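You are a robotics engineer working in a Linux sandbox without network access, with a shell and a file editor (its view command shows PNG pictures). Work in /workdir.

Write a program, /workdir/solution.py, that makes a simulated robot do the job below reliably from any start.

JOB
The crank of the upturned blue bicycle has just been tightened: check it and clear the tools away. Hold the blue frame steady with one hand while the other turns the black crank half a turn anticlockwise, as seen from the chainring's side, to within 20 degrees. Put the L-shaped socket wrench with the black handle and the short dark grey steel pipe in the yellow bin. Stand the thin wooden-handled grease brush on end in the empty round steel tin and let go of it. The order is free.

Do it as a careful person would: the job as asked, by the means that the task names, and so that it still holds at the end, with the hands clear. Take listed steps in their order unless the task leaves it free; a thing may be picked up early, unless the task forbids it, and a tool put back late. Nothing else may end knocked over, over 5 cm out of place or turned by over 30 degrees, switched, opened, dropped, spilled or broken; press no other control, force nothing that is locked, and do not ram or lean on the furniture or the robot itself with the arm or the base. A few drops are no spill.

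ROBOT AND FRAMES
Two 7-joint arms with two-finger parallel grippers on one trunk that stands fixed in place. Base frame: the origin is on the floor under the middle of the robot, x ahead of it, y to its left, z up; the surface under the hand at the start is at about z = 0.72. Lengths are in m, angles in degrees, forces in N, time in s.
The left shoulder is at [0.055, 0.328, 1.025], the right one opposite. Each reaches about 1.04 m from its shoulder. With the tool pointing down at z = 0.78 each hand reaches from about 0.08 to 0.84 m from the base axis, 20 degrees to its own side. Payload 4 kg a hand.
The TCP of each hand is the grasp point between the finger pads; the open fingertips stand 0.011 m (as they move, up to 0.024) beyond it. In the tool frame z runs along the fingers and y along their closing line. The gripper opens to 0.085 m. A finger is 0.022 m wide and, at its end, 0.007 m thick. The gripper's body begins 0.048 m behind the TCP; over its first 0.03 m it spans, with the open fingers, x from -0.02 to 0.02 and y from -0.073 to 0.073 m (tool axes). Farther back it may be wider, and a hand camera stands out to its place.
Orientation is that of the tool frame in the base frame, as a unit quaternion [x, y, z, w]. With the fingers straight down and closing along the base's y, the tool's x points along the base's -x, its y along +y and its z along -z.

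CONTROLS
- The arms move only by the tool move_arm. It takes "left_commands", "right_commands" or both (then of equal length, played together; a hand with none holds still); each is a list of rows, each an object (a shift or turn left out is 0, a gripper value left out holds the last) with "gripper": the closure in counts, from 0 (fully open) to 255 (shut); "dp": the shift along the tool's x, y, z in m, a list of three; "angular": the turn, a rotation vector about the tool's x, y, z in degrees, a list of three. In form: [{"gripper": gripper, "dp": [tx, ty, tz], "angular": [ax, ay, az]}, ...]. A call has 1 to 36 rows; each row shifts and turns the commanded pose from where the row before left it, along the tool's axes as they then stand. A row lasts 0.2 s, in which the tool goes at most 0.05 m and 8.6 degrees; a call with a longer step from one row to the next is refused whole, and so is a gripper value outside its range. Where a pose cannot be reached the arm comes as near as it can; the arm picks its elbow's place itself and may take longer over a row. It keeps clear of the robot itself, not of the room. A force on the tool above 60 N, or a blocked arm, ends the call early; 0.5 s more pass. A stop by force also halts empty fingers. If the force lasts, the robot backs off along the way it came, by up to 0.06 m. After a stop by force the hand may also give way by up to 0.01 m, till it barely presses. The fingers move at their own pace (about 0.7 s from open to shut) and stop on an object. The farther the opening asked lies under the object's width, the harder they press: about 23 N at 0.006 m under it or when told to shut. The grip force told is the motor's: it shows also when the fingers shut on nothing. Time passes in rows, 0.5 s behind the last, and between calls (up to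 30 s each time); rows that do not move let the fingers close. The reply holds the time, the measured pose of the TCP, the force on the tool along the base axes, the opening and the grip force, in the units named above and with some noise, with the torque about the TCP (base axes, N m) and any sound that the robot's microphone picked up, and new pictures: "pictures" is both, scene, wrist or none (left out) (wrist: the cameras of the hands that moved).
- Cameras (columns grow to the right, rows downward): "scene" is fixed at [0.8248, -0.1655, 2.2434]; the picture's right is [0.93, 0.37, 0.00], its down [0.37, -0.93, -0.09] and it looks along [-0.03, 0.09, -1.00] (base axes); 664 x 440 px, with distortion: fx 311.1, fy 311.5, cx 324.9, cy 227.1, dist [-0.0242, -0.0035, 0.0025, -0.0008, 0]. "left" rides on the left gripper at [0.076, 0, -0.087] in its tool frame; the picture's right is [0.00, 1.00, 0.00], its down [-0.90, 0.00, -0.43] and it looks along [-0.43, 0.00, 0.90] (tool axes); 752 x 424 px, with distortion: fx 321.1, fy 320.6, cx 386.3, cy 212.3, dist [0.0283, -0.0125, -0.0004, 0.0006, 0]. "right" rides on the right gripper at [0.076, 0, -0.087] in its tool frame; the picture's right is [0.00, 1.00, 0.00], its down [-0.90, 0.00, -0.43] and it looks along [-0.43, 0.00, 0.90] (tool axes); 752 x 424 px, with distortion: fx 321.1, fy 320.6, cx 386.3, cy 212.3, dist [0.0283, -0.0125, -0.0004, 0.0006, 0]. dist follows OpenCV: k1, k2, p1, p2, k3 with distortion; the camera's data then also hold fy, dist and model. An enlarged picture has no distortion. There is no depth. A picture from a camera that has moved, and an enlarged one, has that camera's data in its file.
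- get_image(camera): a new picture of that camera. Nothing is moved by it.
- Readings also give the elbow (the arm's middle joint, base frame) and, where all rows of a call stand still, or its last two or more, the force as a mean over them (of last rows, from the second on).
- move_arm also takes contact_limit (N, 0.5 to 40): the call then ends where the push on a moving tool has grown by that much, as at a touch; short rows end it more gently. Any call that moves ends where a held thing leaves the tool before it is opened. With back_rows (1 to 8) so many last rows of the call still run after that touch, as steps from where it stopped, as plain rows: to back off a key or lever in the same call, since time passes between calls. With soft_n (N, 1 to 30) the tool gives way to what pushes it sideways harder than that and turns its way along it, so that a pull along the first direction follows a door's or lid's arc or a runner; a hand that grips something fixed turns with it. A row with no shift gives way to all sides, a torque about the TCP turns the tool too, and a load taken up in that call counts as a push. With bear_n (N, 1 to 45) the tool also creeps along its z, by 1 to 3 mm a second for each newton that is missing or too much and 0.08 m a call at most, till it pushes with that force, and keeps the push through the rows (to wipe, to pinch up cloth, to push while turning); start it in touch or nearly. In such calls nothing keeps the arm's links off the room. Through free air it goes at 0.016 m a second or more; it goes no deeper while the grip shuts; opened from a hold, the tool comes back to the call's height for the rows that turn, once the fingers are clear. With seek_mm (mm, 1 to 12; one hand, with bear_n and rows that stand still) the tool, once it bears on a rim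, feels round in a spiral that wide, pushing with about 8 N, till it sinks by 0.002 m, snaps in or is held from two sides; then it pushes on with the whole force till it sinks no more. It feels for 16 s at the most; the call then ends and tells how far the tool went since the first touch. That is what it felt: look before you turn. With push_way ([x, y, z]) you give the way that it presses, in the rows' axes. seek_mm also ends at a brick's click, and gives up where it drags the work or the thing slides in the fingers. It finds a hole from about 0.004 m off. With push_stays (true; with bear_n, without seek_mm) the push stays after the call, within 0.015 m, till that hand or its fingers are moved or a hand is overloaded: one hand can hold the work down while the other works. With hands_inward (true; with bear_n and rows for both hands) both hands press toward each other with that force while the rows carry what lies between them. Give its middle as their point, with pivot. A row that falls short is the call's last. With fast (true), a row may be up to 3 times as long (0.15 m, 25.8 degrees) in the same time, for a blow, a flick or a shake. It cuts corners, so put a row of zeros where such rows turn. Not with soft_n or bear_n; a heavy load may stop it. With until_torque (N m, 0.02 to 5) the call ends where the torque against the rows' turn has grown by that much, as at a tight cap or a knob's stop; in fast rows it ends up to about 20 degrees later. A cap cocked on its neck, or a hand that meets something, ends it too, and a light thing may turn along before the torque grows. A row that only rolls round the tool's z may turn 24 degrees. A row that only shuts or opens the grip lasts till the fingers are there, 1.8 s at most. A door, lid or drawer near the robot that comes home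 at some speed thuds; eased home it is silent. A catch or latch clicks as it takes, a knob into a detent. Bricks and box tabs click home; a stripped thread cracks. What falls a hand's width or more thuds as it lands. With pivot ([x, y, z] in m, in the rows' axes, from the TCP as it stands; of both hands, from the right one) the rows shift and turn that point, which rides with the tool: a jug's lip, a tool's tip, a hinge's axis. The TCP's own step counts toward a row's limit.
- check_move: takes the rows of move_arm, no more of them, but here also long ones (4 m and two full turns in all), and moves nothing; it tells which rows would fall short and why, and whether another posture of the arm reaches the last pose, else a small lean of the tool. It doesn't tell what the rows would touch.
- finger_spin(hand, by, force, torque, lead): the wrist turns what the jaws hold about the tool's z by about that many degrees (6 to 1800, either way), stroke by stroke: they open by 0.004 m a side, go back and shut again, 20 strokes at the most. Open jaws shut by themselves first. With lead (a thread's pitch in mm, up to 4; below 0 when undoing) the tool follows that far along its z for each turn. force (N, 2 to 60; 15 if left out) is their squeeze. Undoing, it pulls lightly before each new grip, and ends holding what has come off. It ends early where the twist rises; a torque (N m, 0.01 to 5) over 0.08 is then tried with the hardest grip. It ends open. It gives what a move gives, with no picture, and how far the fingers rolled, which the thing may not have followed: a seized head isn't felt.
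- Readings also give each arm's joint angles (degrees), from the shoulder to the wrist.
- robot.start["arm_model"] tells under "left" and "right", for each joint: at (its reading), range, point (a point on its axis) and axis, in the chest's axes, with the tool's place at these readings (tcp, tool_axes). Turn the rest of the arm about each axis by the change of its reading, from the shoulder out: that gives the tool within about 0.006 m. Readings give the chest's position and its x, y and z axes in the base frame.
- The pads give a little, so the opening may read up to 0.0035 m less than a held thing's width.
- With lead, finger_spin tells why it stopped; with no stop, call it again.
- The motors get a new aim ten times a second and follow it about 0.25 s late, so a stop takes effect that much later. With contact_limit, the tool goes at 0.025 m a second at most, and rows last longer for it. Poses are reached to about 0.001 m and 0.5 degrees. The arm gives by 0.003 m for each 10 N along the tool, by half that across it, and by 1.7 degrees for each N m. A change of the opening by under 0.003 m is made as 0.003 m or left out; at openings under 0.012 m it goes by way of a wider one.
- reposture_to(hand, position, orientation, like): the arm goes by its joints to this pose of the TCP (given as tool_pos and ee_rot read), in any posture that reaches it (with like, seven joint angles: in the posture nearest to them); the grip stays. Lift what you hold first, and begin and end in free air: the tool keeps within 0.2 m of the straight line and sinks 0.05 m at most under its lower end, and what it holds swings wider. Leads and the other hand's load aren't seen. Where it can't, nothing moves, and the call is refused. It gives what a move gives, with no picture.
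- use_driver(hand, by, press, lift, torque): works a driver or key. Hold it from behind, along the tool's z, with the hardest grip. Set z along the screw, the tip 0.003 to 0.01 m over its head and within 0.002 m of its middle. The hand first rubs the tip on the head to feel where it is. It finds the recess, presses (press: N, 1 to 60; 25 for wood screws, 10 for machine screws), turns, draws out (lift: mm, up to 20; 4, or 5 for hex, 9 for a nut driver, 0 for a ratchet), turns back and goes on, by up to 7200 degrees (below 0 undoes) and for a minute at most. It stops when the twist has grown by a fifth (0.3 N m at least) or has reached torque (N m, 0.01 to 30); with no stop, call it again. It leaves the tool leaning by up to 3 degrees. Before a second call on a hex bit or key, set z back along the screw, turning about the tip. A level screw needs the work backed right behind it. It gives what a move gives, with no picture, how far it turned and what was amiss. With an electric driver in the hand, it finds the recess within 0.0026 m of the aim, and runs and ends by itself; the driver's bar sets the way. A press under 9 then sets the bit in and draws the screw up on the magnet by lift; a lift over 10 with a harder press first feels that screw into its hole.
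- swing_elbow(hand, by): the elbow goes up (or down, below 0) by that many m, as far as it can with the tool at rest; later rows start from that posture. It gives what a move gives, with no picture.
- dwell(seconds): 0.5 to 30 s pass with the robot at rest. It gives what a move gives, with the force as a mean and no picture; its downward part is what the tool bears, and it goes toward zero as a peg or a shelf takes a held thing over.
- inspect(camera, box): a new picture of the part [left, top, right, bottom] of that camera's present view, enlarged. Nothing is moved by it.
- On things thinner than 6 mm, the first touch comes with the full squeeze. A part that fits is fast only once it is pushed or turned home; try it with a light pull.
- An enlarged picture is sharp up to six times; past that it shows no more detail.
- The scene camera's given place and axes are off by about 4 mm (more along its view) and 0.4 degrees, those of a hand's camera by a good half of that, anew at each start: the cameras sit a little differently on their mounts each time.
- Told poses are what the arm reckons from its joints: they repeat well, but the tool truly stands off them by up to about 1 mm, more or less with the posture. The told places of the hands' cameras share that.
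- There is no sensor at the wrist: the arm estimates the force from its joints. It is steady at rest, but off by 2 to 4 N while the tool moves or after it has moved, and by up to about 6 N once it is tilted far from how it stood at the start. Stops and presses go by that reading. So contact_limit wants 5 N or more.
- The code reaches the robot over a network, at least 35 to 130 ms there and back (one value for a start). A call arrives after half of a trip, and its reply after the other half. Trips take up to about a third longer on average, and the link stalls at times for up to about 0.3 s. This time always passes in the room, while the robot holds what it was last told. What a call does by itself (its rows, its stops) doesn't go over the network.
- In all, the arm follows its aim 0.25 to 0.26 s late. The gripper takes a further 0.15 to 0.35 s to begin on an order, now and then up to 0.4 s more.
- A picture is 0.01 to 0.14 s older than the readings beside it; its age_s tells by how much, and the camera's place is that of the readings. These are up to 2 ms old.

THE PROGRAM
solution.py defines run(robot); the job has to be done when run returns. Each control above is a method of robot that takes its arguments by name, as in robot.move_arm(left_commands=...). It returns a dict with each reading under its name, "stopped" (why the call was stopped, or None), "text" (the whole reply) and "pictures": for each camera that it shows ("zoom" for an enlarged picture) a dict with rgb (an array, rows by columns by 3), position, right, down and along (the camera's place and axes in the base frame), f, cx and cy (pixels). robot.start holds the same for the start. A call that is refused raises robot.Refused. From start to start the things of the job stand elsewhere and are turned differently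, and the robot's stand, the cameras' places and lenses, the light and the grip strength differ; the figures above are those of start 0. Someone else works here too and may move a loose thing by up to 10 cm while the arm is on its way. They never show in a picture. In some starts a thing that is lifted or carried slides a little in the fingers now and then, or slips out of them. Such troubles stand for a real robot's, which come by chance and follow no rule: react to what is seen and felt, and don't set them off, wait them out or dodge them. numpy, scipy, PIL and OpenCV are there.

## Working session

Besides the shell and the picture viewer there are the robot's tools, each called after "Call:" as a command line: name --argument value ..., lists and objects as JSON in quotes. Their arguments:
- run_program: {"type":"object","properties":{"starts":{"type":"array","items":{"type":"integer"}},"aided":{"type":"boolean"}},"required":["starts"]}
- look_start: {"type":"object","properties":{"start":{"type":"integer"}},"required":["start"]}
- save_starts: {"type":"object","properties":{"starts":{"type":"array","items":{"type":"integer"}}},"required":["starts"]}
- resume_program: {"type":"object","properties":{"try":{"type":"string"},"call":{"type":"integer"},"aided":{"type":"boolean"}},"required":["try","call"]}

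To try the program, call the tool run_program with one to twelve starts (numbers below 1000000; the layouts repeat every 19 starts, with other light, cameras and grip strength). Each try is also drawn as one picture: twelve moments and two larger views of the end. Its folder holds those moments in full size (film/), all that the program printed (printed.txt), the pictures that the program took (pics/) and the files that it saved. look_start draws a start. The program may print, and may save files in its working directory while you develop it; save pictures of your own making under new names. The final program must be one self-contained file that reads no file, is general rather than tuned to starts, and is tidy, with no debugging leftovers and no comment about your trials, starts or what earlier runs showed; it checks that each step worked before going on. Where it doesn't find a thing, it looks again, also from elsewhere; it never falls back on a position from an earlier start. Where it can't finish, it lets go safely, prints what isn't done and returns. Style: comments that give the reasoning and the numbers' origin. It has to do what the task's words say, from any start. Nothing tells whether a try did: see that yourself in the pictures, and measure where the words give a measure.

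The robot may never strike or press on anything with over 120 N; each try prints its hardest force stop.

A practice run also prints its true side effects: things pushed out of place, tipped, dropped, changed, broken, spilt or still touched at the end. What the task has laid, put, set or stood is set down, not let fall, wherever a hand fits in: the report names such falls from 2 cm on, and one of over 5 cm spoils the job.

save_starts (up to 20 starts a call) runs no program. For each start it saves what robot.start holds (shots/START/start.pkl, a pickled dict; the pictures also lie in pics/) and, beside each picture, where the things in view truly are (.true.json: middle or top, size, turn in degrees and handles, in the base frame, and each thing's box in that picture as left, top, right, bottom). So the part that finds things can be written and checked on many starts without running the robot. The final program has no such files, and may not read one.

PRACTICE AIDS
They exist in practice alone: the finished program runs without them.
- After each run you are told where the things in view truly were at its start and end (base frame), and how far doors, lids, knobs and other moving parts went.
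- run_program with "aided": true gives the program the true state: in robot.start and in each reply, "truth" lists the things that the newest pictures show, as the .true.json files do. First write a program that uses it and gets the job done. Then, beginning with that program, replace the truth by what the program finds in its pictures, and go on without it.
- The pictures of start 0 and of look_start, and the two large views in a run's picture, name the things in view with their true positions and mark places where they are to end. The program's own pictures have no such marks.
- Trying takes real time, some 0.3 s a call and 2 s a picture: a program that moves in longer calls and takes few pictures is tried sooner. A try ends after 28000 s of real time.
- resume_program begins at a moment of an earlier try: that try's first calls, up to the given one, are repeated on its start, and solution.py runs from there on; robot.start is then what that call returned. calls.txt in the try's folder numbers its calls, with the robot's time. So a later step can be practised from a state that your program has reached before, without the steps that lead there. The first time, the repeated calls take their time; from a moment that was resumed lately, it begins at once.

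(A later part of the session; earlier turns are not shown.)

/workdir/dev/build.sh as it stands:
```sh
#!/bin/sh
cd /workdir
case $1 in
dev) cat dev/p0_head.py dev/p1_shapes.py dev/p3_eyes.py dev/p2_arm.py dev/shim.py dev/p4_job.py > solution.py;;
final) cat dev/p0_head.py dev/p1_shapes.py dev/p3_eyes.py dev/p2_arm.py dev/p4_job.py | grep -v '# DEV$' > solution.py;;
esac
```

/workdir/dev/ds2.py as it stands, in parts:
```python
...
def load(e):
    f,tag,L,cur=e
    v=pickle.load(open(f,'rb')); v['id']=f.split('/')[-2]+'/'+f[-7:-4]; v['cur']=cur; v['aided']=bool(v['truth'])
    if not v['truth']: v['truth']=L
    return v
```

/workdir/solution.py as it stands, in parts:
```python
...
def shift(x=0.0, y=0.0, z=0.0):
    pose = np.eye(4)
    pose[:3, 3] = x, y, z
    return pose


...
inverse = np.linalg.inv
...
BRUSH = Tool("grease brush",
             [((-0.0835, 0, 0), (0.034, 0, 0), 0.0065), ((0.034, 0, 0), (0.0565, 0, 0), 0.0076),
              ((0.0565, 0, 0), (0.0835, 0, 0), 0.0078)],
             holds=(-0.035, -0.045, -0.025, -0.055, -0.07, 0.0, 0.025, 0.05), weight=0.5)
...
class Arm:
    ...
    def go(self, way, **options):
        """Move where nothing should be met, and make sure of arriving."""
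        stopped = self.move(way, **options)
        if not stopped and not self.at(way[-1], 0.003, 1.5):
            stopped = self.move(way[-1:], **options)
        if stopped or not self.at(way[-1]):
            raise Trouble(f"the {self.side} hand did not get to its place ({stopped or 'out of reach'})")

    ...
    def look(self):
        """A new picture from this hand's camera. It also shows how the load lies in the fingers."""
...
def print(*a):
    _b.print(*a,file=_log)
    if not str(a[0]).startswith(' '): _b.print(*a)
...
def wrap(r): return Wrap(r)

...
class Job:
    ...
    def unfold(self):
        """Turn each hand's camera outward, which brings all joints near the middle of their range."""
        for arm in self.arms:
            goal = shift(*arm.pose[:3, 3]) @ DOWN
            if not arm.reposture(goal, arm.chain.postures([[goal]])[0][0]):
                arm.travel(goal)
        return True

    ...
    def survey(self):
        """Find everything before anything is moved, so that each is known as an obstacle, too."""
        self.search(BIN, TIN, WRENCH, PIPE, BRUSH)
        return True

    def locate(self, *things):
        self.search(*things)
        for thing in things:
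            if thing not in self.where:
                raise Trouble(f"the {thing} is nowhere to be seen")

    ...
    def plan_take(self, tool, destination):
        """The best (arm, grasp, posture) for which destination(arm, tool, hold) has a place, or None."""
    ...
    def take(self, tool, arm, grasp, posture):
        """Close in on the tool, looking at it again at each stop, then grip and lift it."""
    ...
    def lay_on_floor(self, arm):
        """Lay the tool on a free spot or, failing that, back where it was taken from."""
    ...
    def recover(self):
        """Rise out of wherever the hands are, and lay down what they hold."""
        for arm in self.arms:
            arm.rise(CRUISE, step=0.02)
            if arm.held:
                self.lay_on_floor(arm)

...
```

```bash
cd /workdir/dev; cat > x_slip.py <<'E'

def run(robot):
    robot = wrap(robot)
    job = Job(robot); job.unfold(); job.survey()
    G = Job.grasps
    want = {}
    def grasps(self, tool):
        poses, costs = G(self, tool)
        pitch = np.degrees(np.arccos(-poses[:, 2, 2]))
        off = (inverse(self.where[tool]) @ poses)[:, 0, 3]
        return poses, np.where((np.abs(pitch - want['p']) < 1.5), costs + 100 * np.abs(off - want['h']), np.inf)
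    Job.grasps = grasps
    for k in range(24):
        want['p'], want['h'] = ((30, -0.045), (0, -0.035), (0, 0.0))[k % 3]
        stage = 'find'
        try:
            job.recover(); job.locate(BRUSH)
            plan = job.plan_take(BRUSH, job.place_on_floor)
            stage = 'take'; job.take(BRUSH, *plan); arm = plan[0]
            stage = 'carry'; p = arm.aim; holds = []
            for d in (0.1, -0.1, 0.1, -0.1):
                arm.go([shift(y=d, z=0.03) @ p], step=0.03); arm.look(); holds.append((round(arm.hold[0, 3], 3), arm.opening))
            stage = 'lay'; job.lay_on_floor(arm)
            print('ok', want, [(float(a), b) for a, b in holds][-1])
        except Lost as lost:
            print('LOST', want, stage); job.presumed[BRUSH] = lost.place
        except Trouble as t:
            print('trouble', want, stage, t)
E
sh build.sh dev; cat x_slip.py >> ../solution.py
```

```text
(no output)
```

Call:
run_program --starts '[1010]'

```text
start 1010: the program ran to its end; ended at 402 s after 239 calls; force stops 0; side effects: grease brush is still touched; picture: runs/024_start1010/film.png
truly, at the start (base frame, m): bicycle frame middle [0.969, 0.06, 1.018], turned -90.0 degrees; crank middle [0.914, 0.011, 1.289], turned to -0.5 degrees (shut 0.0, open 360.0); socket wrench middle [0.753, -0.172, 0.73], turned -168.0 degrees; spares bin middle [0.332, 0.256, 0.782], turned 101.0 degrees; steel pipe middle [0.797, -0.234, 0.732], turned -157.0 degrees; grease brush middle [0.389, 0.02, 0.727], turned -177.0 degrees; open tin middle [0.426, -0.352, 0.757], turned -159.0 degrees
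truly, at the end (base frame, m): bicycle frame middle [0.969, 0.06, 1.018], turned -90.0 degrees; crank middle [0.914, 0.011, 1.289], turned to -0.5 degrees (shut 0.0, open 360.0); socket wrench middle [0.753, -0.172, 0.73], turned -168.0 degrees; spares bin middle [0.332, 0.256, 0.782], turned 101.0 degrees; steel pipe middle [0.797, -0.234, 0.732], turned -157.0 degrees; grease brush middle [0.511, 0.09, 0.792], turned 61.0 degrees; open tin middle [0.426, -0.352, 0.757], turned -159.0 degrees; screwdriver middle [0.658, 0.061, 0.728], turned -152.0 degrees; 22 mm washer middle [0.712, 0.104, 0.721], turned -90.0 degrees; steel pin middle [0.679, -0.099, 0.723], turned -177.0 degrees; 10 mm spanner middle [0.73, -0.022, 0.723], turned 152.0 degrees; 15 mm spanner middle [0.746, 0.247, 0.724], turned 165.0 degrees; offset ring spanner middle [0.835, 0.04, 0.726], turned -96.0 degrees; pliers handle middle [0.627, -0.314, 0.725], turned to 0.0 degrees (shut 0.0, open 28.0); black pliers middle [0.625, -0.325, 0.725], turned 10.0 degrees
truly, parts that move: crank turns from 0 (shut) to 360 (open) degrees: -0.5 at the start, -0.5 to -0.5 on the way, -0.5 at the end; chain turns from -100 (shut) to 100 (open) degrees: -7.2 at the start, -7.2 to -7.2 on the way, -7.2 at the end; chain turns from -100 (shut) to 100 (open) degrees: 3.9 at the start, 3.9 to 3.9 on the way, 3.9 at the end; chain turns from -100 (shut) to 100 (open) degrees: 0.4 at the start, 0.4 to 0.4 on the way, 0.4 at the end; chain turns from -100 (shut) to 100 (open) degrees: -4.7 at the start, -4.7 to -4.7 on the way, -4.7 at the end; sliding jaw slides from 0 (shut) to 30 (open) mm: 24 at the start, 24 to 24 on the way, 24 at the end; rear derailleur turns from -14 (shut) to 14 (open) degrees: -0.4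 at the start, -0.4 to -0.4 on the way, -0.4 at the end; pliers handle turns from 0 (shut) to 28 (open) degrees: 0 at the start, 0 to 0 on the way, 0 at the end
hand): the force on the tool changed by as much as was asked; the commanded pose now lies on the row's line, as far along as the tool got)
trouble {'p': 0, 'h': 0.0} find the left hand did not get to its place (stopped in row 1 (left hand): the force on the tool changed by as much as was asked; the commanded pose now lies on the row's line, as far along as the tool got)
trouble {'p': 30, 'h': -0.045} find the left hand did not get to its place (stopped in row 2 (left hand): the force on the tool changed by as much as was asked; the commanded pose now lies on the row's line, as far along as the tool got)
trouble {'p': 0, 'h': -0.035} find the left hand did not get to its place (stopped in row 2 (left hand): the force on the tool changed by as much as was asked; the commanded pose now lies on the row's line, as far along as the tool got)
trouble {'p': 0, 'h': 0.0} find the left hand did not get to its place (stopped in row 2 (left hand): the force on the tool changed by as much as was asked; the commanded pose now lies on the row's line, as far along as the tool got)
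trouble {'p': 30, 'h': -0.045} find the left hand did not get to its place (stopped in row 2 (left hand): the force on the tool changed by as much as was asked; the commanded pose now lies on the row's line, as far along as the tool got)
trouble {'p': 0, 'h': -0.035} find the left hand did not get to its place (stopped in row 2 (left hand): the force on the tool changed by as much as was asked; the commanded pose now lies on the row's line, as far along as the tool got)
trouble {'p': 0, 'h': 0.0} find the left hand did not get to its place (stopped in row 2 (left hand): the force on the tool changed by as much as was asked; the commanded pose now lies on the row's line, as far along as the tool got)
trouble {'p': 30, 'h': -0.045} find the left hand did not get to its place (stopped in row 2 (left hand): the force on the tool changed by as much as was asked; the commanded pose now lies on the row's line, as far along as the tool got)
trouble {'p': 0, 'h': -0.035} find the left hand did not get to its place (stopped in row 2 (left hand): the force on the tool changed by as much as was asked; the commanded pose now lies on the row's line, as far along as the tool got)
trouble {'p': 0, 'h': 0.0} find the left hand did not get to its place (stopped in row 2 (left hand): the force on the tool changed by as much as was asked; the commanded pose now lies on the row's line, as far along as the tool got)
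```

```bash
cd /workdir; grep -v "^ " runs/024_start1010/log.txt | cut -c1-110 | head -14; grep -n "plan\|hold\|stopped" runs/024_start1010/log.txt | cut -c1-150 | head -60
```

```text
ok {'p': 30, 'h': -0.045} (0.031, 0.013)
LOST {'p': 0, 'h': -0.035} take
LOST {'p': 0, 'h': 0.0} carry
LOST {'p': 30, 'h': -0.045} lay
trouble {'p': 0, 'h': -0.035} lay the left hand did not get to its place (stopped in row 1 (left hand): the fo
trouble {'p': 0, 'h': 0.0} find the left hand did not get to its place (stopped in row 1 (left hand): the forc
trouble {'p': 30, 'h': -0.045} find the left hand did not get to its place (stopped in row 1 (left hand): the 
trouble {'p': 0, 'h': -0.035} find the left hand did not get to its place (stopped in row 1 (left hand): the f
trouble {'p': 0, 'h': 0.0} find the left hand did not get to its place (stopped in row 1 (left hand): the forc
trouble {'p': 30, 'h': -0.045} find the left hand did not get to its place (stopped in row 1 (left hand): the 
trouble {'p': 0, 'h': -0.035} find the left hand did not get to its place (stopped in row 1 (left hand): the f
trouble {'p': 0, 'h': 0.0} find the left hand did not get to its place (stopped in row 1 (left hand): the forc
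trouble {'p': 30, 'h': -0.045} find the left hand did not get to its place (stopped in row 1 (left hand): the 
trouble {'p': 0, 'h': -0.035} find the left hand did not get to its place (stopped in row 1 (left hand): the f
21:  plan grease brush place_on_floor left 2.54 [[0.866, -0.0, 0.5], [0.03, -0.0, 0.042]]
37:  hold grease brush 0.001 0.6 0.58
41:  hold grease brush -0.001 0.62 0.56
44:  hold grease brush 0.0 0.58 0.58
47:  hold grease brush 0.0 0.59 0.59
50:  hold grease brush 0.001 0.62 0.6
54:   #36 t=88 move l n=2 cl [0.4022, -0.0501, 0.749] q 23 59 -18 80 -14 56 125 F [1.0, 2.5, 1.7] o 0.0122 34.7 stopped in row 2 (left hand): the forc
65:  plan grease brush place_on_floor left 2.3 [[1.0, 0.0, 0.0], [0.035, -0.0, 0.019]]
80:   #57 t=131 move l n=4 [0.3907, -0.0589, 0.7854] q 52 45 4 92 -5 43 105 F [-0.3, 1.0, 0.1] o 0.0 26.0 stopped in row 4 (left hand): the held thing
90:  plan grease brush place_on_floor left 2.73 [[1.0, 0.0, 0.0], [0.0, 0.0, 0.019]]
107:  hold grease brush 0.0 0.6 0.6
109:   #80 t=176 move l n=4 [0.364, 0.0208, 0.9349] q 48 23 4 99 -2 58 110 F [-0.6, 1.2, -0.7] o 0.0 28.6 stopped in row 4 (left hand): the held thing
118:  plan grease brush place_on_floor left 1.76 [[0.866, -0.0, 0.5], [0.03, -0.0, 0.042]]
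134:  hold grease brush 0.0 0.6 0.6
138:  hold grease brush 0.0 0.59 0.59
141:  hold grease brush 0.0 0.63 0.63
144:  hold grease brush 0.0 0.61 0.61
147:  hold grease brush 0.0 0.64 0.64
150:   #111 t=232 move l n=3 cl [0.4009, 0.0226, 0.8185] q 14 49 -20 88 -12 61 128 F [0.5, 2.6, 1.1] o 0.0 27.7 stopped in row 3 (left hand): the held
160:  plan grease brush place_on_floor left 2.35 [[1.0, -0.0, -0.0], [0.035, 0.0, 0.019]]
177:  hold grease brush -0.002 0.44 0.23
181:  hold grease brush 0.03 0.34 0.09
184:  hold grease brush 0.0 0.33 0.33
187:  hold grease brush 0.0 0.34 0.34
190:  hold grease brush 0.0 0.34 0.34
193:   #144 t=289 move l n=3 cl [0.4925, 0.0556, 0.8821] q 32 36 0 87 0 57 88 F [0.3, 1.1, 0.8] o 0.0119 35.3 stopped in row 1 (left hand): the force 
194:trouble {'p': 0, 'h': -0.035} lay the left hand did not get to its place (stopped in row 1 (left hand): the force on the tool changed by as much a
199:   #149 t=295 move l n=3 cl [0.4906, 0.0533, 0.8819] q 32 36 -1 87 0 57 87 F [0.2, 0.4, 2.4] o 0.0119 35.1 stopped in row 1 (left hand): the force
200:trouble {'p': 0, 'h': 0.0} find the left hand did not get to its place (stopped in row 1 (left hand): the force on the tool changed by as much as 
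205:   #154 t=301 move l n=3 cl [0.4927, 0.0547, 0.8816] q 31 37 -2 87 1 57 86 F [-0.7, 1.1, 0.9] o 0.0119 34.8 stopped in row 1 (left hand): the forc
206:trouble {'p': 30, 'h': -0.045} find the left hand did not get to its place (stopped in row 1 (left hand): the force on the tool changed by as much
211:   #159 t=307 move l n=3 cl [0.4905, 0.0547, 0.8811] q 31 36 -3 87 2 57 86 F [-0.4, 0.5, 1.7] o 0.0119 34.3 stopped in row 1 (left hand): the forc
212:trouble {'p': 0, 'h': -0.035} find the left hand did not get to its place (stopped in row 1 (left hand): the force on the tool changed by as much 
217:   #164 t=312 move l n=3 cl [0.4924, 0.0551, 0.881] q 30 36 -4 87 3 56 86 F [-1.4, 1.5, 1.3] o 0.0119 34.3 stopped in row 1 (left hand): the force
218:trouble {'p': 0, 'h': 0.0} find the left hand did not get to its place (stopped in row 1 (left hand): the force on the tool changed by as much as 
223:   #169 t=318 move l n=3 cl [0.4917, 0.0546, 0.8807] q 30 37 -5 87 3 57 85 F [0.2, 1.0, 1.2] o 0.0119 34.4 stopped in row 1 (left hand): the force
224:trouble {'p': 30, 'h': -0.045} find the left hand did not get to its place (stopped in row 1 (left hand): the force on the tool changed by as much
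229:   #174 t=324 move l n=3 cl [0.4912, 0.0543, 0.8804] q 29 37 -6 87 4 57 84 F [-1.2, 1.1, 0.8] o 0.0119 34.6 stopped in row 1 (left hand): the forc
230:trouble {'p': 0, 'h': -0.035} find the left hand did not get to its place (stopped in row 1 (left hand): the force on the tool changed by as much 
235:   #179 t=329 move l n=3 cl [0.4922, 0.0549, 0.8802] q 28 37 -7 87 5 57 84 F [-0.8, 1.7, 1.3] o 0.0119 34.7 stopped in row 1 (left hand): the forc
236:trouble {'p': 0, 'h': 0.0} find the left hand did not get to its place (stopped in row 1 (left hand): the force on the tool changed by as much as 
241:   #184 t=335 move l n=3 cl [0.4916, 0.0551, 0.8794] q 28 37 -7 87 5 56 84 F [-0.1, 2.1, 0.2] o 0.0119 35.0 stopped in row 1 (left hand): the forc
242:trouble {'p': 30, 'h': -0.045} find the left hand did not get to its place (stopped in row 1 (left hand): the force on the tool changed by as much
247:   #189 t=341 move l n=3 cl [0.4912, 0.0542, 0.8788] q 27 37 -8 87 6 56 83 F [0.4, 1.0, 1.3] o 0.0119 34.6 stopped in row 1 (left hand): the force
248:trouble {'p': 0, 'h': -0.035} find the left hand did not get to its place (stopped in row 1 (left hand): the force on the tool changed by as much 
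253:   #194 t=347 move l n=3 cl [0.4919, 0.0547, 0.8782] q 27 37 -9 87 6 57 82 F [-0.6, 1.3, 1.2] o 0.0119 34.3 stopped in row 1 (left hand): the forc
254:trouble {'p': 0, 'h': 0.0} find the left hand did not get to its place (stopped in row 1 (left hand): the force on the tool changed by as much as 
259:   #199 t=353 move l n=3 cl [0.4912, 0.054, 0.8768] q 27 38 -10 87 7 57 82 F [0.2, 1.1, -0.5] o 0.0119 35.0 stopped in row 2 (left hand): the forc
260:trouble {'p': 30, 'h': -0.045} find the left hand did not get to its place (stopped in row 2 (left hand): the force on the tool changed by as much
265:   #204 t=359 move l n=3 cl [0.4919, 0.0552, 0.8755] q 26 38 -10 87 8 56 81 F [1.1, 1.3, 0.3] o 0.0119 34.7 stopped in row 2 (left hand): the forc
266:trouble {'p': 0, 'h': -0.035} find the left hand did not get to its place (stopped in row 2 (left hand): the force on the tool changed by as much 
271:   #209 t=365 move l n=3 cl [0.4918, 0.0541, 0.875] q 25 38 -11 87 8 57 81 F [0.1, 2.1, 0.4] o 0.0119 34.9 stopped in row 2 (left hand): the force
272:trouble {'p': 0, 'h': 0.0} find the left hand did not get to its place (stopped in row 2 (left hand): the force on the tool changed by as much as 
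277:   #214 t=371 move l n=3 cl [0.4908, 0.0522, 0.8722] q 26 38 -12 87 9 56 80 F [0.7, 2.0, 0.2] o 0.0119 34.7 stopped in row 2 (left hand): the forc
278:trouble {'p': 30, 'h': -0.045} find the left hand did not get to its place (stopped in row 2 (left hand): the force on the tool changed by as much
283:   #219 t=377 move l n=3 cl [0.4918, 0.0538, 0.8708] q 25 38 -13 87 10 56 80 F [-0.5, 1.1, 0.1] o 0.0119 34.7 stopped in row 2 (left hand): the fo
284:trouble {'p': 0, 'h': -0.035} find the left hand did not get to its place (stopped in row 2 (left hand): the force on the tool changed by as much 
289:   #224 t=383 move l n=3 cl [0.4915, 0.055, 0.8696] q 24 38 -13 88 10 55 80 F [0.4, 0.8, 0.5] o 0.0119 35.2 stopped in row 2 (left hand): the forc
290:trouble {'p': 0, 'h': 0.0} find the left hand did not get to its place (stopped in row 2 (left hand): the force on the tool changed by as much as 
295:   #229 t=389 move l n=3 cl [0.4914, 0.0522, 0.867] q 24 39 -14 87 10 56 79 F [-0.8, 0.8, -0.1] o 0.0119 34.2 stopped in row 2 (left hand): the fo
```

```bash
cd /workdir; sed -n 172,190p runs/024_start1010/log.txt | grep view; grep -B1 "hold grease" runs/023_start1010/log.txt | tail -12; grep -c view runs/024_start1010/log.txt
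```

```text
  view 29 take<run cpu 25
  view 30 run<<module> cpu 25
  view 31 run<<module> cpu 25
  view 32 run<<module> cpu 25
  view 33 run<<module> cpu 25
--
  view 74 take<clear_away cpu 69
  hold grease brush -0.014 0.54 -0.13
--
  view 75 look_down<stand_in_tin cpu 69
  hold grease brush 0.0 0.44 0.44
--
  view 76 carry<stand_in_tin cpu 69
  hold grease brush 0.0 0.42 0.42
--
  view 77 look_down<search cpu 69
  hold grease brush 0.005 0.43 0.09
33
```

```bash
cd /workdir; python3 - <<'E'
import pickle,cv2,numpy as np,re
ims=[]
for r,n in (('024_start1010',29),('024_start1010',30),('024_start1010',33),('023_start1010',74),('023_start1010',76),('023_start1010',77)):
    d=pickle.load(open(f'runs/{r}/v{n:03d}.pkl','rb')); ims.append(np.ascontiguousarray(d['pic']['rgb'][...,::-1]))
cv2.imwrite('v/show.png',np.vstack([np.hstack(ims[i:i+2]) for i in (0,2,4)]))
E
tail -32 runs/023_start1010/log.txt | cut -c1-150
```

```text
   #383 t=840 move l n=15 [0.3825, -0.3252, 0.9437] q 69 57 5 35 5 76 -38 F [-1.1, -0.2, -0.2] o 0.0122 34.6 
   #384 t=841 move l n=1 [0.3827, -0.3261, 0.9368] q 69 57 5 36 5 75 -39 F [-1.6, 0.0, 0.3] o 0.0122 34.9 
  view 75 look_down<stand_in_tin cpu 69
  hold grease brush 0.0 0.44 0.44
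  find steel tin | [0.427, -0.351] 4 0.70 0.72 | [0.427, -0.3511] -16 0.70 0.71
   #386 t=843 move l n=3 [0.3741, -0.309, 1.0096] q 69 53 5 32 5 84 -38 F [-0.4, 0.4, -0.8] o 0.0122 35.0 
   #387 t=849 move l n=15 [0.4275, -0.3514, 1.0132] q 59 74 99 30 -139 104 -101 F [0.4, 1.1, 2.1] o 0.0122 34.7 
   #388 t=850 move l n=2 [0.4267, -0.3522, 1.0104] q 59 75 98 30 -139 104 -101 F [0.3, 0.8, 0.9] o 0.0122 34.9 
   #389 t=855 repo l n=0 [0.4267, -0.3513, 1.0094] q 44 62 -1 30 -46 78 -98 F [1.4, 1.8, -0.1] o 0.0122 34.5 
   #390 t=856 move l n=2 [0.4261, -0.3523, 0.9514] q 44 63 -3 37 -47 72 -92 F [-0.1, 1.6, 2.1] o 0.0122 34.4 
  view 76 carry<stand_in_tin cpu 69
  hold grease brush 0.0 0.42 0.42
  carry 0.0 0.0
   #392 t=862 move l n=5 cl [0.4187, -0.3657, 0.8592] q 45 69 -5 41 -48 64 -85 F [0.6, 1.3, 1.7] o 0.0122 35.0 stopped in row 5 (left hand): the force
Looking again: the brush met something over the tin's floor.
   #393 t=863 move l n=3 [0.4185, -0.3659, 0.9051] q 45 66 -4 39 -47 67 -89 F [1.3, 2.2, 1.2] o 0.0119 35.6 
   #394 t=864 move l n=4 [0.4188, -0.366, 1.0093] q 46 63 -3 28 -45 78 -100 F [0.7, 1.8, 0.4] o 0.0119 34.7 
   #395 t=868 move l n=15 [0.3235, -0.294, 1.1018] q 82 40 19 45 4 77 -41 F [-2.4, 0.2, -0.1] o 0.0119 34.9 
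  view 77 look_down<search cpu 69
  hold grease brush 0.005 0.43 0.09
  find steel tin | [0.4237, -0.3535] 4 0.69 0.44 | [0.4237, -0.3535] -16 0.69 0.43
   #397 t=872 move l n=14 [0.366, -0.0334, 0.9302] q 88 45 43 79 -2 77 -111 F [-1.9, 0.3, -0.9] o 0.0119 35.0 
   #398 t=873 move l n=1 [0.3659, -0.0333, 0.9045] q 88 47 43 81 -2 74 -111 F [-0.7, 0.5, -1.2] o 0.0119 34.9 
   #399 t=878 move l n=3 cl [0.3658, -0.033, 0.7872] q 86 57 39 86 -7 60 -114 F [-1.0, 0.1, -1.5] o 0.0119 35.0 
   #400 t=881 move l n=2 cl [0.3657, -0.0324, 0.7507] q 86 61 38 86 -8 57 -115 F [-2.1, 0.5, 0.9] o 0.0119 34.8 stopped in row 2 (left hand): the forc
   #401 t=882 move l n=1 [0.3657, -0.0324, 0.7507] q 86 61 38 86 -8 57 -115 F [-2.1, 0.5, 0.1] o 0.0202 0.1 
   #402 t=884 move l n=9 [0.3655, -0.0332, 0.9048] q 88 46 42 82 -2 73 -112 F [-1.4, 0.4, -1.6] o 0.0202 0.0 
   #403 t=885 move l n=1 [0.3661, -0.0332, 0.9459] q 88 44 43 78 0 78 -111 F [-0.5, 1.6, -1.0] o 0.0202 0.0 
   #404 t=888 repo l n=0 [0.3536, 0.161, 1.0101] q 72 18 40 99 5 78 -75 F [-0.1, 0.6, -1.6] o 0.0202 0.1 
   #405 t=891 repo l n=0 [0.3418, 0.3556, 1.0749] q 48 -1 45 103 9 84 -26 F [-0.2, 1.6, -0.3] o 0.0202 0.1 
   #406 t=895 repo l n=0 [0.33, 0.5503, 1.1397] q -2 5 42 85 -3 91 44 F [-1.4, 0.6, -1.5] o 0.0202 0.2 
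Not done: standing the brush in the tin.
```

View /workdir/v/show.png

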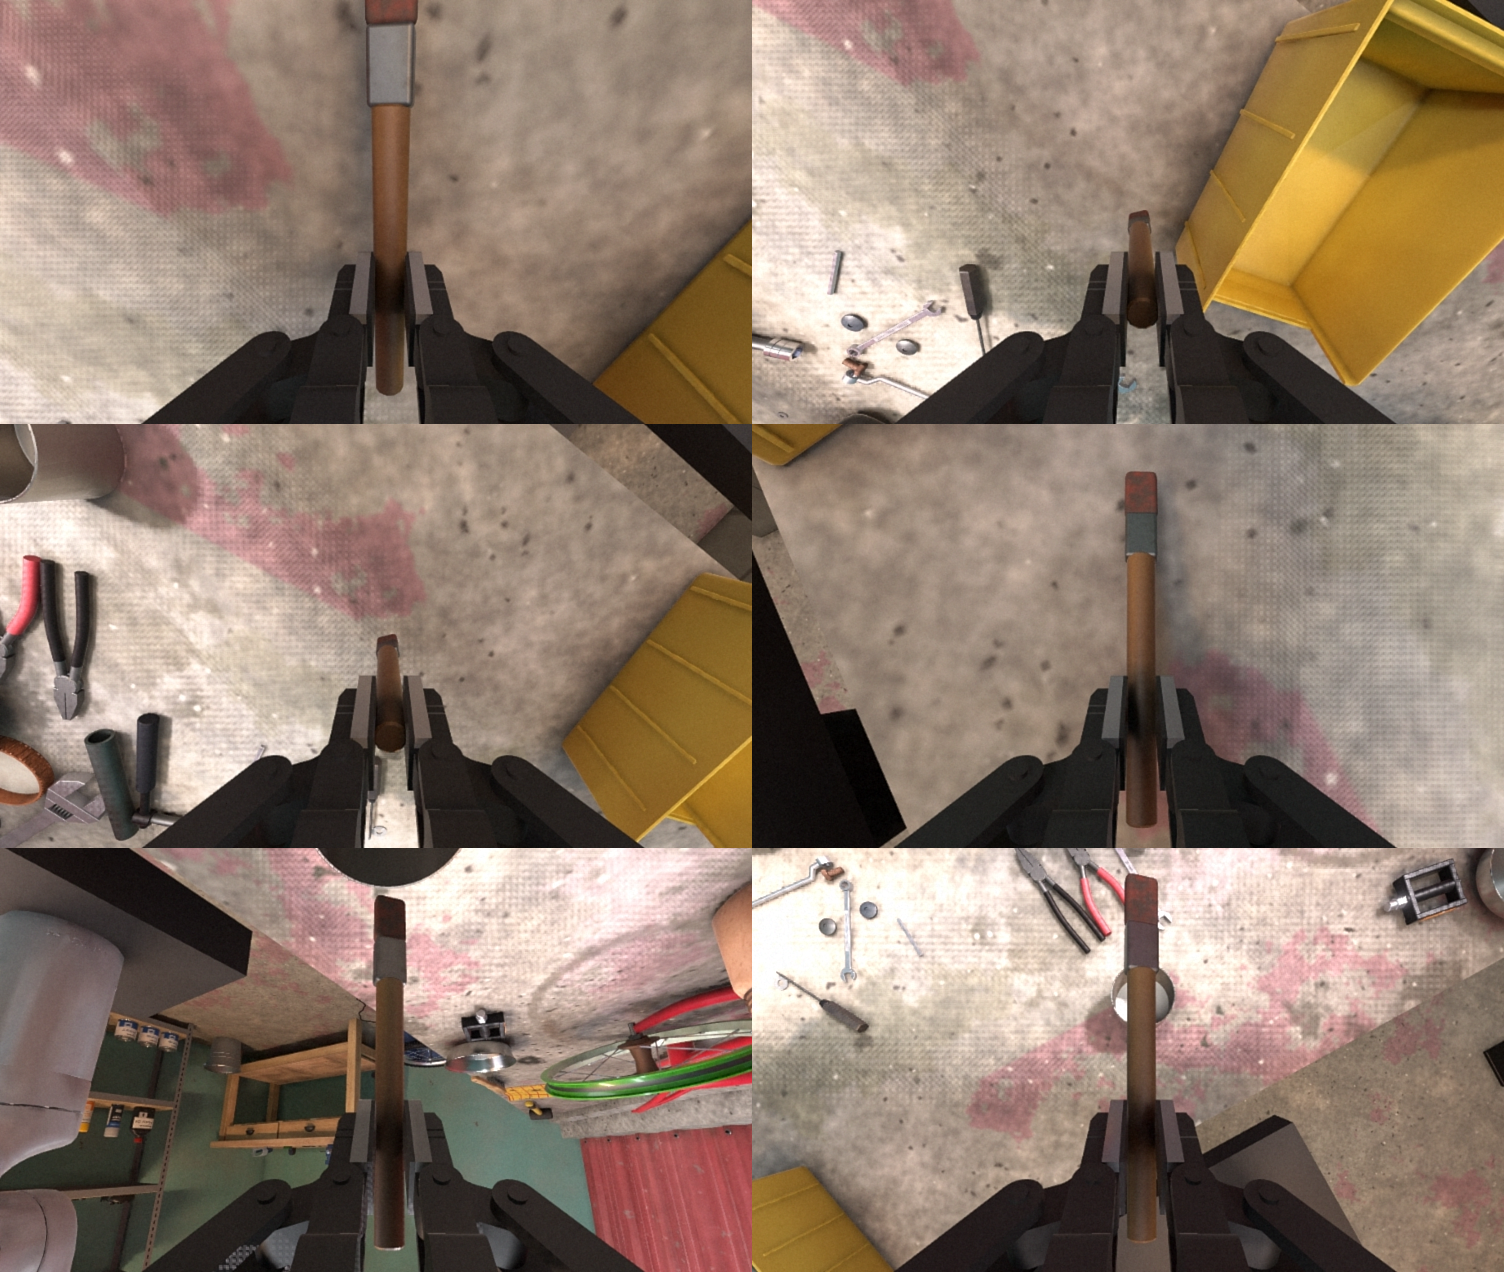

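```bash
cd /workdir/dev; cat build.sh; wc -l p0_head.py p1_shapes.py p3_eyes.py p2_arm.py p4_job.py; cat p0_head.py p1_shapes.py
```

```text
#!/bin/sh
cd /workdir
case $1 in
dev) cat dev/p0_head.py dev/p1_shapes.py dev/p3_eyes.py dev/p2_arm.py dev/shim.py dev/p4_job.py > solution.py;;
final) cat dev/p0_head.py dev/p1_shapes.py dev/p3_eyes.py dev/p2_arm.py dev/p4_job.py | grep -v '# DEV$' > solution.py;;
esac
   87 p0_head.py
  159 p1_shapes.py
  502 p3_eyes.py
  247 p2_arm.py
  662 p4_job.py
 1657 total
"""Check the crank of the upturned bicycle and clear the tools away.

1. The left hand grips the down tube while the right carries the crank arm through half a turn.
2. The socket wrench and the pipe are laid on the floor of the yellow bin.
3. The grease brush is stood in the tin, bristles down and leaning on the rim.

Things are found with the hands' cameras, by fitting sketches of them to the pictures. Every step
begins with a look, and is repeated until that look shows it done: so a tool that has been moved, or
has slipped from the fingers, is simply found and taken again.
"""
import contextlib
import itertools

import cv2
import numpy as np
from scipy.spatial.transform import Rotation

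FLOOR = 0.72            # the surface that everything stands on (given with the job)
X, Y, Z = np.eye(3)


class Trouble(Exception):
    """A step did not work out; the text says what was seen or felt."""


# ---------------------------------------------------------------- geometry
# Poses are 4 x 4 matrices, lengths are in m and angles in degrees.

def unit(v):
    return np.asarray(v, float) / np.linalg.norm(v, axis=-1, keepdims=True)


def shift(x=0.0, y=0.0, z=0.0):
    pose = np.eye(4)
    pose[:3, 3] = x, y, z
    return pose


def turn(axis, degrees):
    pose = np.eye(4)
    pose[:3, :3] = Rotation.from_rotvec(np.radians(degrees) * axis).as_matrix()
    return pose


def aimed(origin, z_axis, y_axis):
    """The pose at origin with this z axis, and its y axis as near y_axis as can be."""
    z = unit(z_axis)
    x = unit(np.cross(y_axis, z))
    pose = shift(*origin)
    pose[:3, :3] = np.column_stack([x, np.cross(z, x), z])
    return pose


def placed(pose, points):
    """Points given in the frame(s) of pose, in the frame that pose is given in."""
    return np.asarray(points) @ np.swapaxes(pose[..., :3, :3], -1, -2) + pose[..., None, :3, 3]


def twist(a, b):
    """The rotation vector (degrees, in a's axes) that turns pose a into pose b."""
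    return Rotation.from_matrix(a[:3, :3].T @ b[:3, :3]).as_rotvec(degrees=True)


def apart(a, b):
    """Distance and angle between two poses."""
    return np.linalg.norm(a[:3, 3] - b[:3, 3]), np.linalg.norm(twist(a, b))


def between(a, b, step, angle):
    """Evenly spaced poses after a up to b, at most step and angle apart."""
    distance, degrees = apart(a, b)
    count = max(1, int(np.ceil(max(distance / step, degrees / angle))))
    way, vector = b[:3, 3] - a[:3, 3], twist(a, b)
    return [shift(*way * k / count) @ a @ turn(vector, k / count) for k in range(1, count + 1)]


def heading(pose):
    """The compass direction of a pose's x axis."""
    return np.degrees(np.arctan2(pose[1, 0], pose[0, 0]))


def wrapped(degrees):
    return (degrees + 180.0) % 360.0 - 180.0


inverse = np.linalg.inv


# ---------------------------------------------------------------- shapes
# The sizes below are those of the things themselves, read off enlarged pictures.
# Where each thing stands is always taken from the cameras.

class Solid:
    """A box with rounded edges; with half sizes of zero it is a rod or a ball."""

    def __init__(self, pose, half, radius=0.0):
        self.back, self.half, self.radius = inverse(pose), np.array(half), radius

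    def distance(self, points):
        over = np.abs(points @ self.back[:3, :3].T + self.back[:3, 3]) - self.half
        return (np.linalg.norm(np.maximum(over, 0), axis=-1)
                + np.minimum(over.max(-1), 0) - self.radius)


def block(pose, low, high):
    low, high = np.array(low), np.array(high)
    return Solid(pose @ shift(*(low + high) / 2), (high - low) / 2)


def rod(pose, a, b, radius):
    """A round bar from a to b (in the frame of pose) with its ends rounded inward."""
    a, b = np.array(a, float), np.array(b, float)
    half = max(np.linalg.norm(b - a) / 2 - radius / 2, 0.0)
    return Solid(pose @ aimed((a + b) / 2, b - a, np.eye(3)[np.abs(b - a).argmin()]),
                 (0, 0, half), radius)


def clearance(poses, balls, solids):
    """For each pose, the least gap between the balls (x, y, z, radius) on it and the solids."""
    centres = placed(np.asarray(poses), balls[:, :3])
    gaps = [solid.distance(centres) - balls[:, 3] for solid in solids]
    return np.min(gaps, axis=(0, -1)) if gaps else np.ones(centres.shape[:-2])


class Tool:
    """A long thing that lies on the floor, as round bars (from, to, radius) in its own frame.

    x runs along the first bar, which is the one to grip; holds are the places along it where
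    the fingers may go, the best one first, and weight tells how much it matters to keep to that.
    """

    def __init__(self, name, bars, holds, weight):
        self.name, self.bars, self.holds, self.weight = name, bars, holds, weight
        self.radius = bars[0][2]
        self.balls = np.array([
            [*point, radius] for a, b, radius in bars
            for point in np.linspace(a + radius / 2 * unit(np.subtract(b, a)),
                                     b - radius / 2 * unit(np.subtract(b, a)),
                                     2 + int(np.linalg.norm(np.subtract(b, a)) / 0.02))])

    def __str__(self):
        return self.name

    def solids(self, pose):
        return [rod(pose, *bar) for bar in self.bars]


# Handle, shaft, then head, shank and socket, which stand off sideways along +y. It balances
# near the handle's inner end.
WRENCH = Tool("socket wrench",
              [((-0.0975, 0, 0), (0.0165, 0, 0), 0.0102), ((0.0165, 0, 0), (0.0965, 0, 0), 0.0052),
               ((0.077, -0.0105, 0), (0.077, 0.0105, 0), 0.0105),
               ((0.077, 0.0105, 0), (0.077, 0.049, 0), 0.006),
               ((0.077, 0.049, 0), (0.077, 0.08, 0), 0.0105)],
              holds=(0.005, 0.0, -0.007, -0.014, -0.024), weight=4.0)
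PIPE = Tool("steel pipe", [((-0.085, 0, 0), (0.085, 0, 0), 0.0128)],
            holds=(0.0, -0.01, 0.01, -0.02, 0.02, -0.03, 0.03), weight=2.0)
# Wooden handle, ferrule and bristles. Held by its upper end, it leaves the fingers well over the
# tin's rim; the last three holds only serve to fetch it out of a corner.
BRUSH = Tool("grease brush",
             [((-0.0835, 0, 0), (0.034, 0, 0), 0.0065), ((0.034, 0, 0), (0.0565, 0, 0), 0.0076),
              ((0.0565, 0, 0), (0.0835, 0, 0), 0.0078)],
             holds=(-0.035, -0.045, -0.025, -0.055, -0.07, 0.0, 0.025, 0.05), weight=0.5)
TOOLS = WRENCH, PIPE, BRUSH

# The bin's frame lies on the floor under its middle, with x toward its low, open front.
BIN, BIN_HALF, BIN_TOP, BIN_LIP, BIN_FLOOR = "yellow bin", (0.1175, 0.075), 0.125, 0.062, 0.003
TIN, TIN_RADIUS, TIN_TOP, TIN_FLOOR = "steel tin", 0.042, 0.075, 0.002


def bin_solids(pose):
    """Side walls, their turned-in front edges, back wall, its ledge, and front lip."""
    (length, width), top = BIN_HALF, BIN_TOP
    return [block(pose, *corners) for corners in (
        ((-length, 0.071, 0), (length, width, top)), ((-length, -width, 0), (length, -0.071, top)),
        ((0.112, 0.061, 0), (length, width, top)), ((0.112, -width, 0), (length, -0.061, top)),
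        ((-length, -width, 0), (-0.112, width, top)),
        ((-length, -width, 0.105), (-0.104, width, top)),
        ((0.111, -width, 0), (length, width, BIN_LIP)))]


def tin_solids(pose):
    return [Solid(pose @ shift(z=0.033), (0, 0, 0.033), TIN_RADIUS + 0.001)]


# The bicycle's frame has its origin in the middle of the crank's spindle, x toward the rear,
# z up and y away from the chainring's side.
BIKE, SPINDLE_HEIGHT = "blue frame", 0.563
DOWN_TUBE = ((-0.09, -0.004, -0.053), (-0.44, -0.012, -0.259), 0.025)
BLUE_TUBES = [
    DOWN_TUBE,
    ((-0.004, 0, -0.09), (-0.01, 0, -0.35), 0.015),                         # seat tube
    ((-0.26, 0, -0.333), (-0.02, 0, -0.267), 0.019),                        # top tube, up to its bend
    ((0.089, -0.047, -0.032), (0.309, -0.052, -0.122), 0.012),              # chain stays
    ((0.091, 0.051, -0.028), (0.308, 0.089, -0.126), 0.012),
    ((0.019, -0.018, -0.263), (0.306, -0.067, -0.131), 0.008),              # seat stays
    ((0.02, 0.037, -0.266), (0.302, 0.087, -0.121), 0.008)]
BIKE_PARTS = [
    ((-0.46, 0, -0.342), (-0.26, 0, -0.33), 0.02),                          # rest of the top tube
    ((-0.46, 0, -0.24), (-0.485, 0, -0.37), 0.025),                         # head tube
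    ((-0.14, 0, -0.52), (0.13, 0, -0.52), 0.065),                           # saddle
    ((-0.012, 0, -0.36), (-0.02, 0, -0.52), 0.016),                         # seat post
    ((0.3, -0.08, -0.11), (0.46, -0.08, -0.11), 0.06),                      # derailleur
    ((-0.5, 0, -0.25), (-0.5, 0, 0.2), 0.1),                                # fork
    ((-0.48, -0.32, -0.52), (-0.48, 0.32, -0.52), 0.07)]                    # handlebar
CRANK_LENGTH, CRANK_OUT = 0.153, 0.072      # spindle to pedal eye; the arm's middle off the frame's
RING_RADIUS, RING_OUT = 0.081, 0.0525


def bike_solids(pose):
    return [rod(pose, *bar) for bar in BLUE_TUBES + BIKE_PARTS]


# The robot's own plate, the columns of its arms and its mast.
ROBOT_STAND = [block(np.eye(4), (-0.11, -0.47, 0.0), (0.175, 0.47, 0.745))] + [
    rod(np.eye(4), (x, y, 0.7), (x, y, top), 0.065)
    for x, y, top in ((0.06, 0.33, 1.1), (0.06, -0.33, 1.1), (-0.06, 0.0, 1.7))]


CAMERA = np.array([0.076, 0.0, -0.087])     # a hand camera's place in the tool's frame


def fingertip(opening):
    """How far the fingertips stand beyond the TCP: they swing on links 0.057 m long, from
    0.024 m when nearly shut to 0.011 m when open."""
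    return 0.024 - 0.057 + np.sqrt(0.057 ** 2 - (opening / 2 - 0.0052) ** 2)


def hand_balls(opening):
    """The hand as balls (x, y, z, radius) in the tool's frame."""
    half, tip = opening / 2, fingertip(opening)
    knuckle = 0.058 + 0.1 * half + 0.004 * (half / 0.0425) ** 2
    balls = [(0, 0, -0.075, 0.025), (0, 0, -0.125, 0.042), (-0.043, 0, -0.1, 0.022),
             (0.081, 0, -0.102, 0.021)]                                     # body and camera
    balls += [(0, 0, z, 0.047) for z in (-0.17, -0.22, -0.27, -0.31)]       # wrist
    for y in (-1, 1):
        balls += [(0.055, 0.028 * y, -0.155, 0.025), (0, 0.02 * y, -0.085, 0.022),
                  (0, y * (half + 0.016), tip - 0.051, 0.013),
                  (0, y * (half + 0.014 + knuckle) / 2, tip - 0.074, 0.011)]
        for x in (-1, 1):
            balls += [(0.0075 * x, y * (half + 0.0035), tip - 0.0035, 0.0035),
                      (0.008 * x, y * knuckle, tip - 0.097, 0.007)]
            balls += [(0.005 * x, y * (half + 0.0065), tip - back, 0.0065)
                      for back in (0.013, 0.024, 0.035)]
    return np.array(balls)
```

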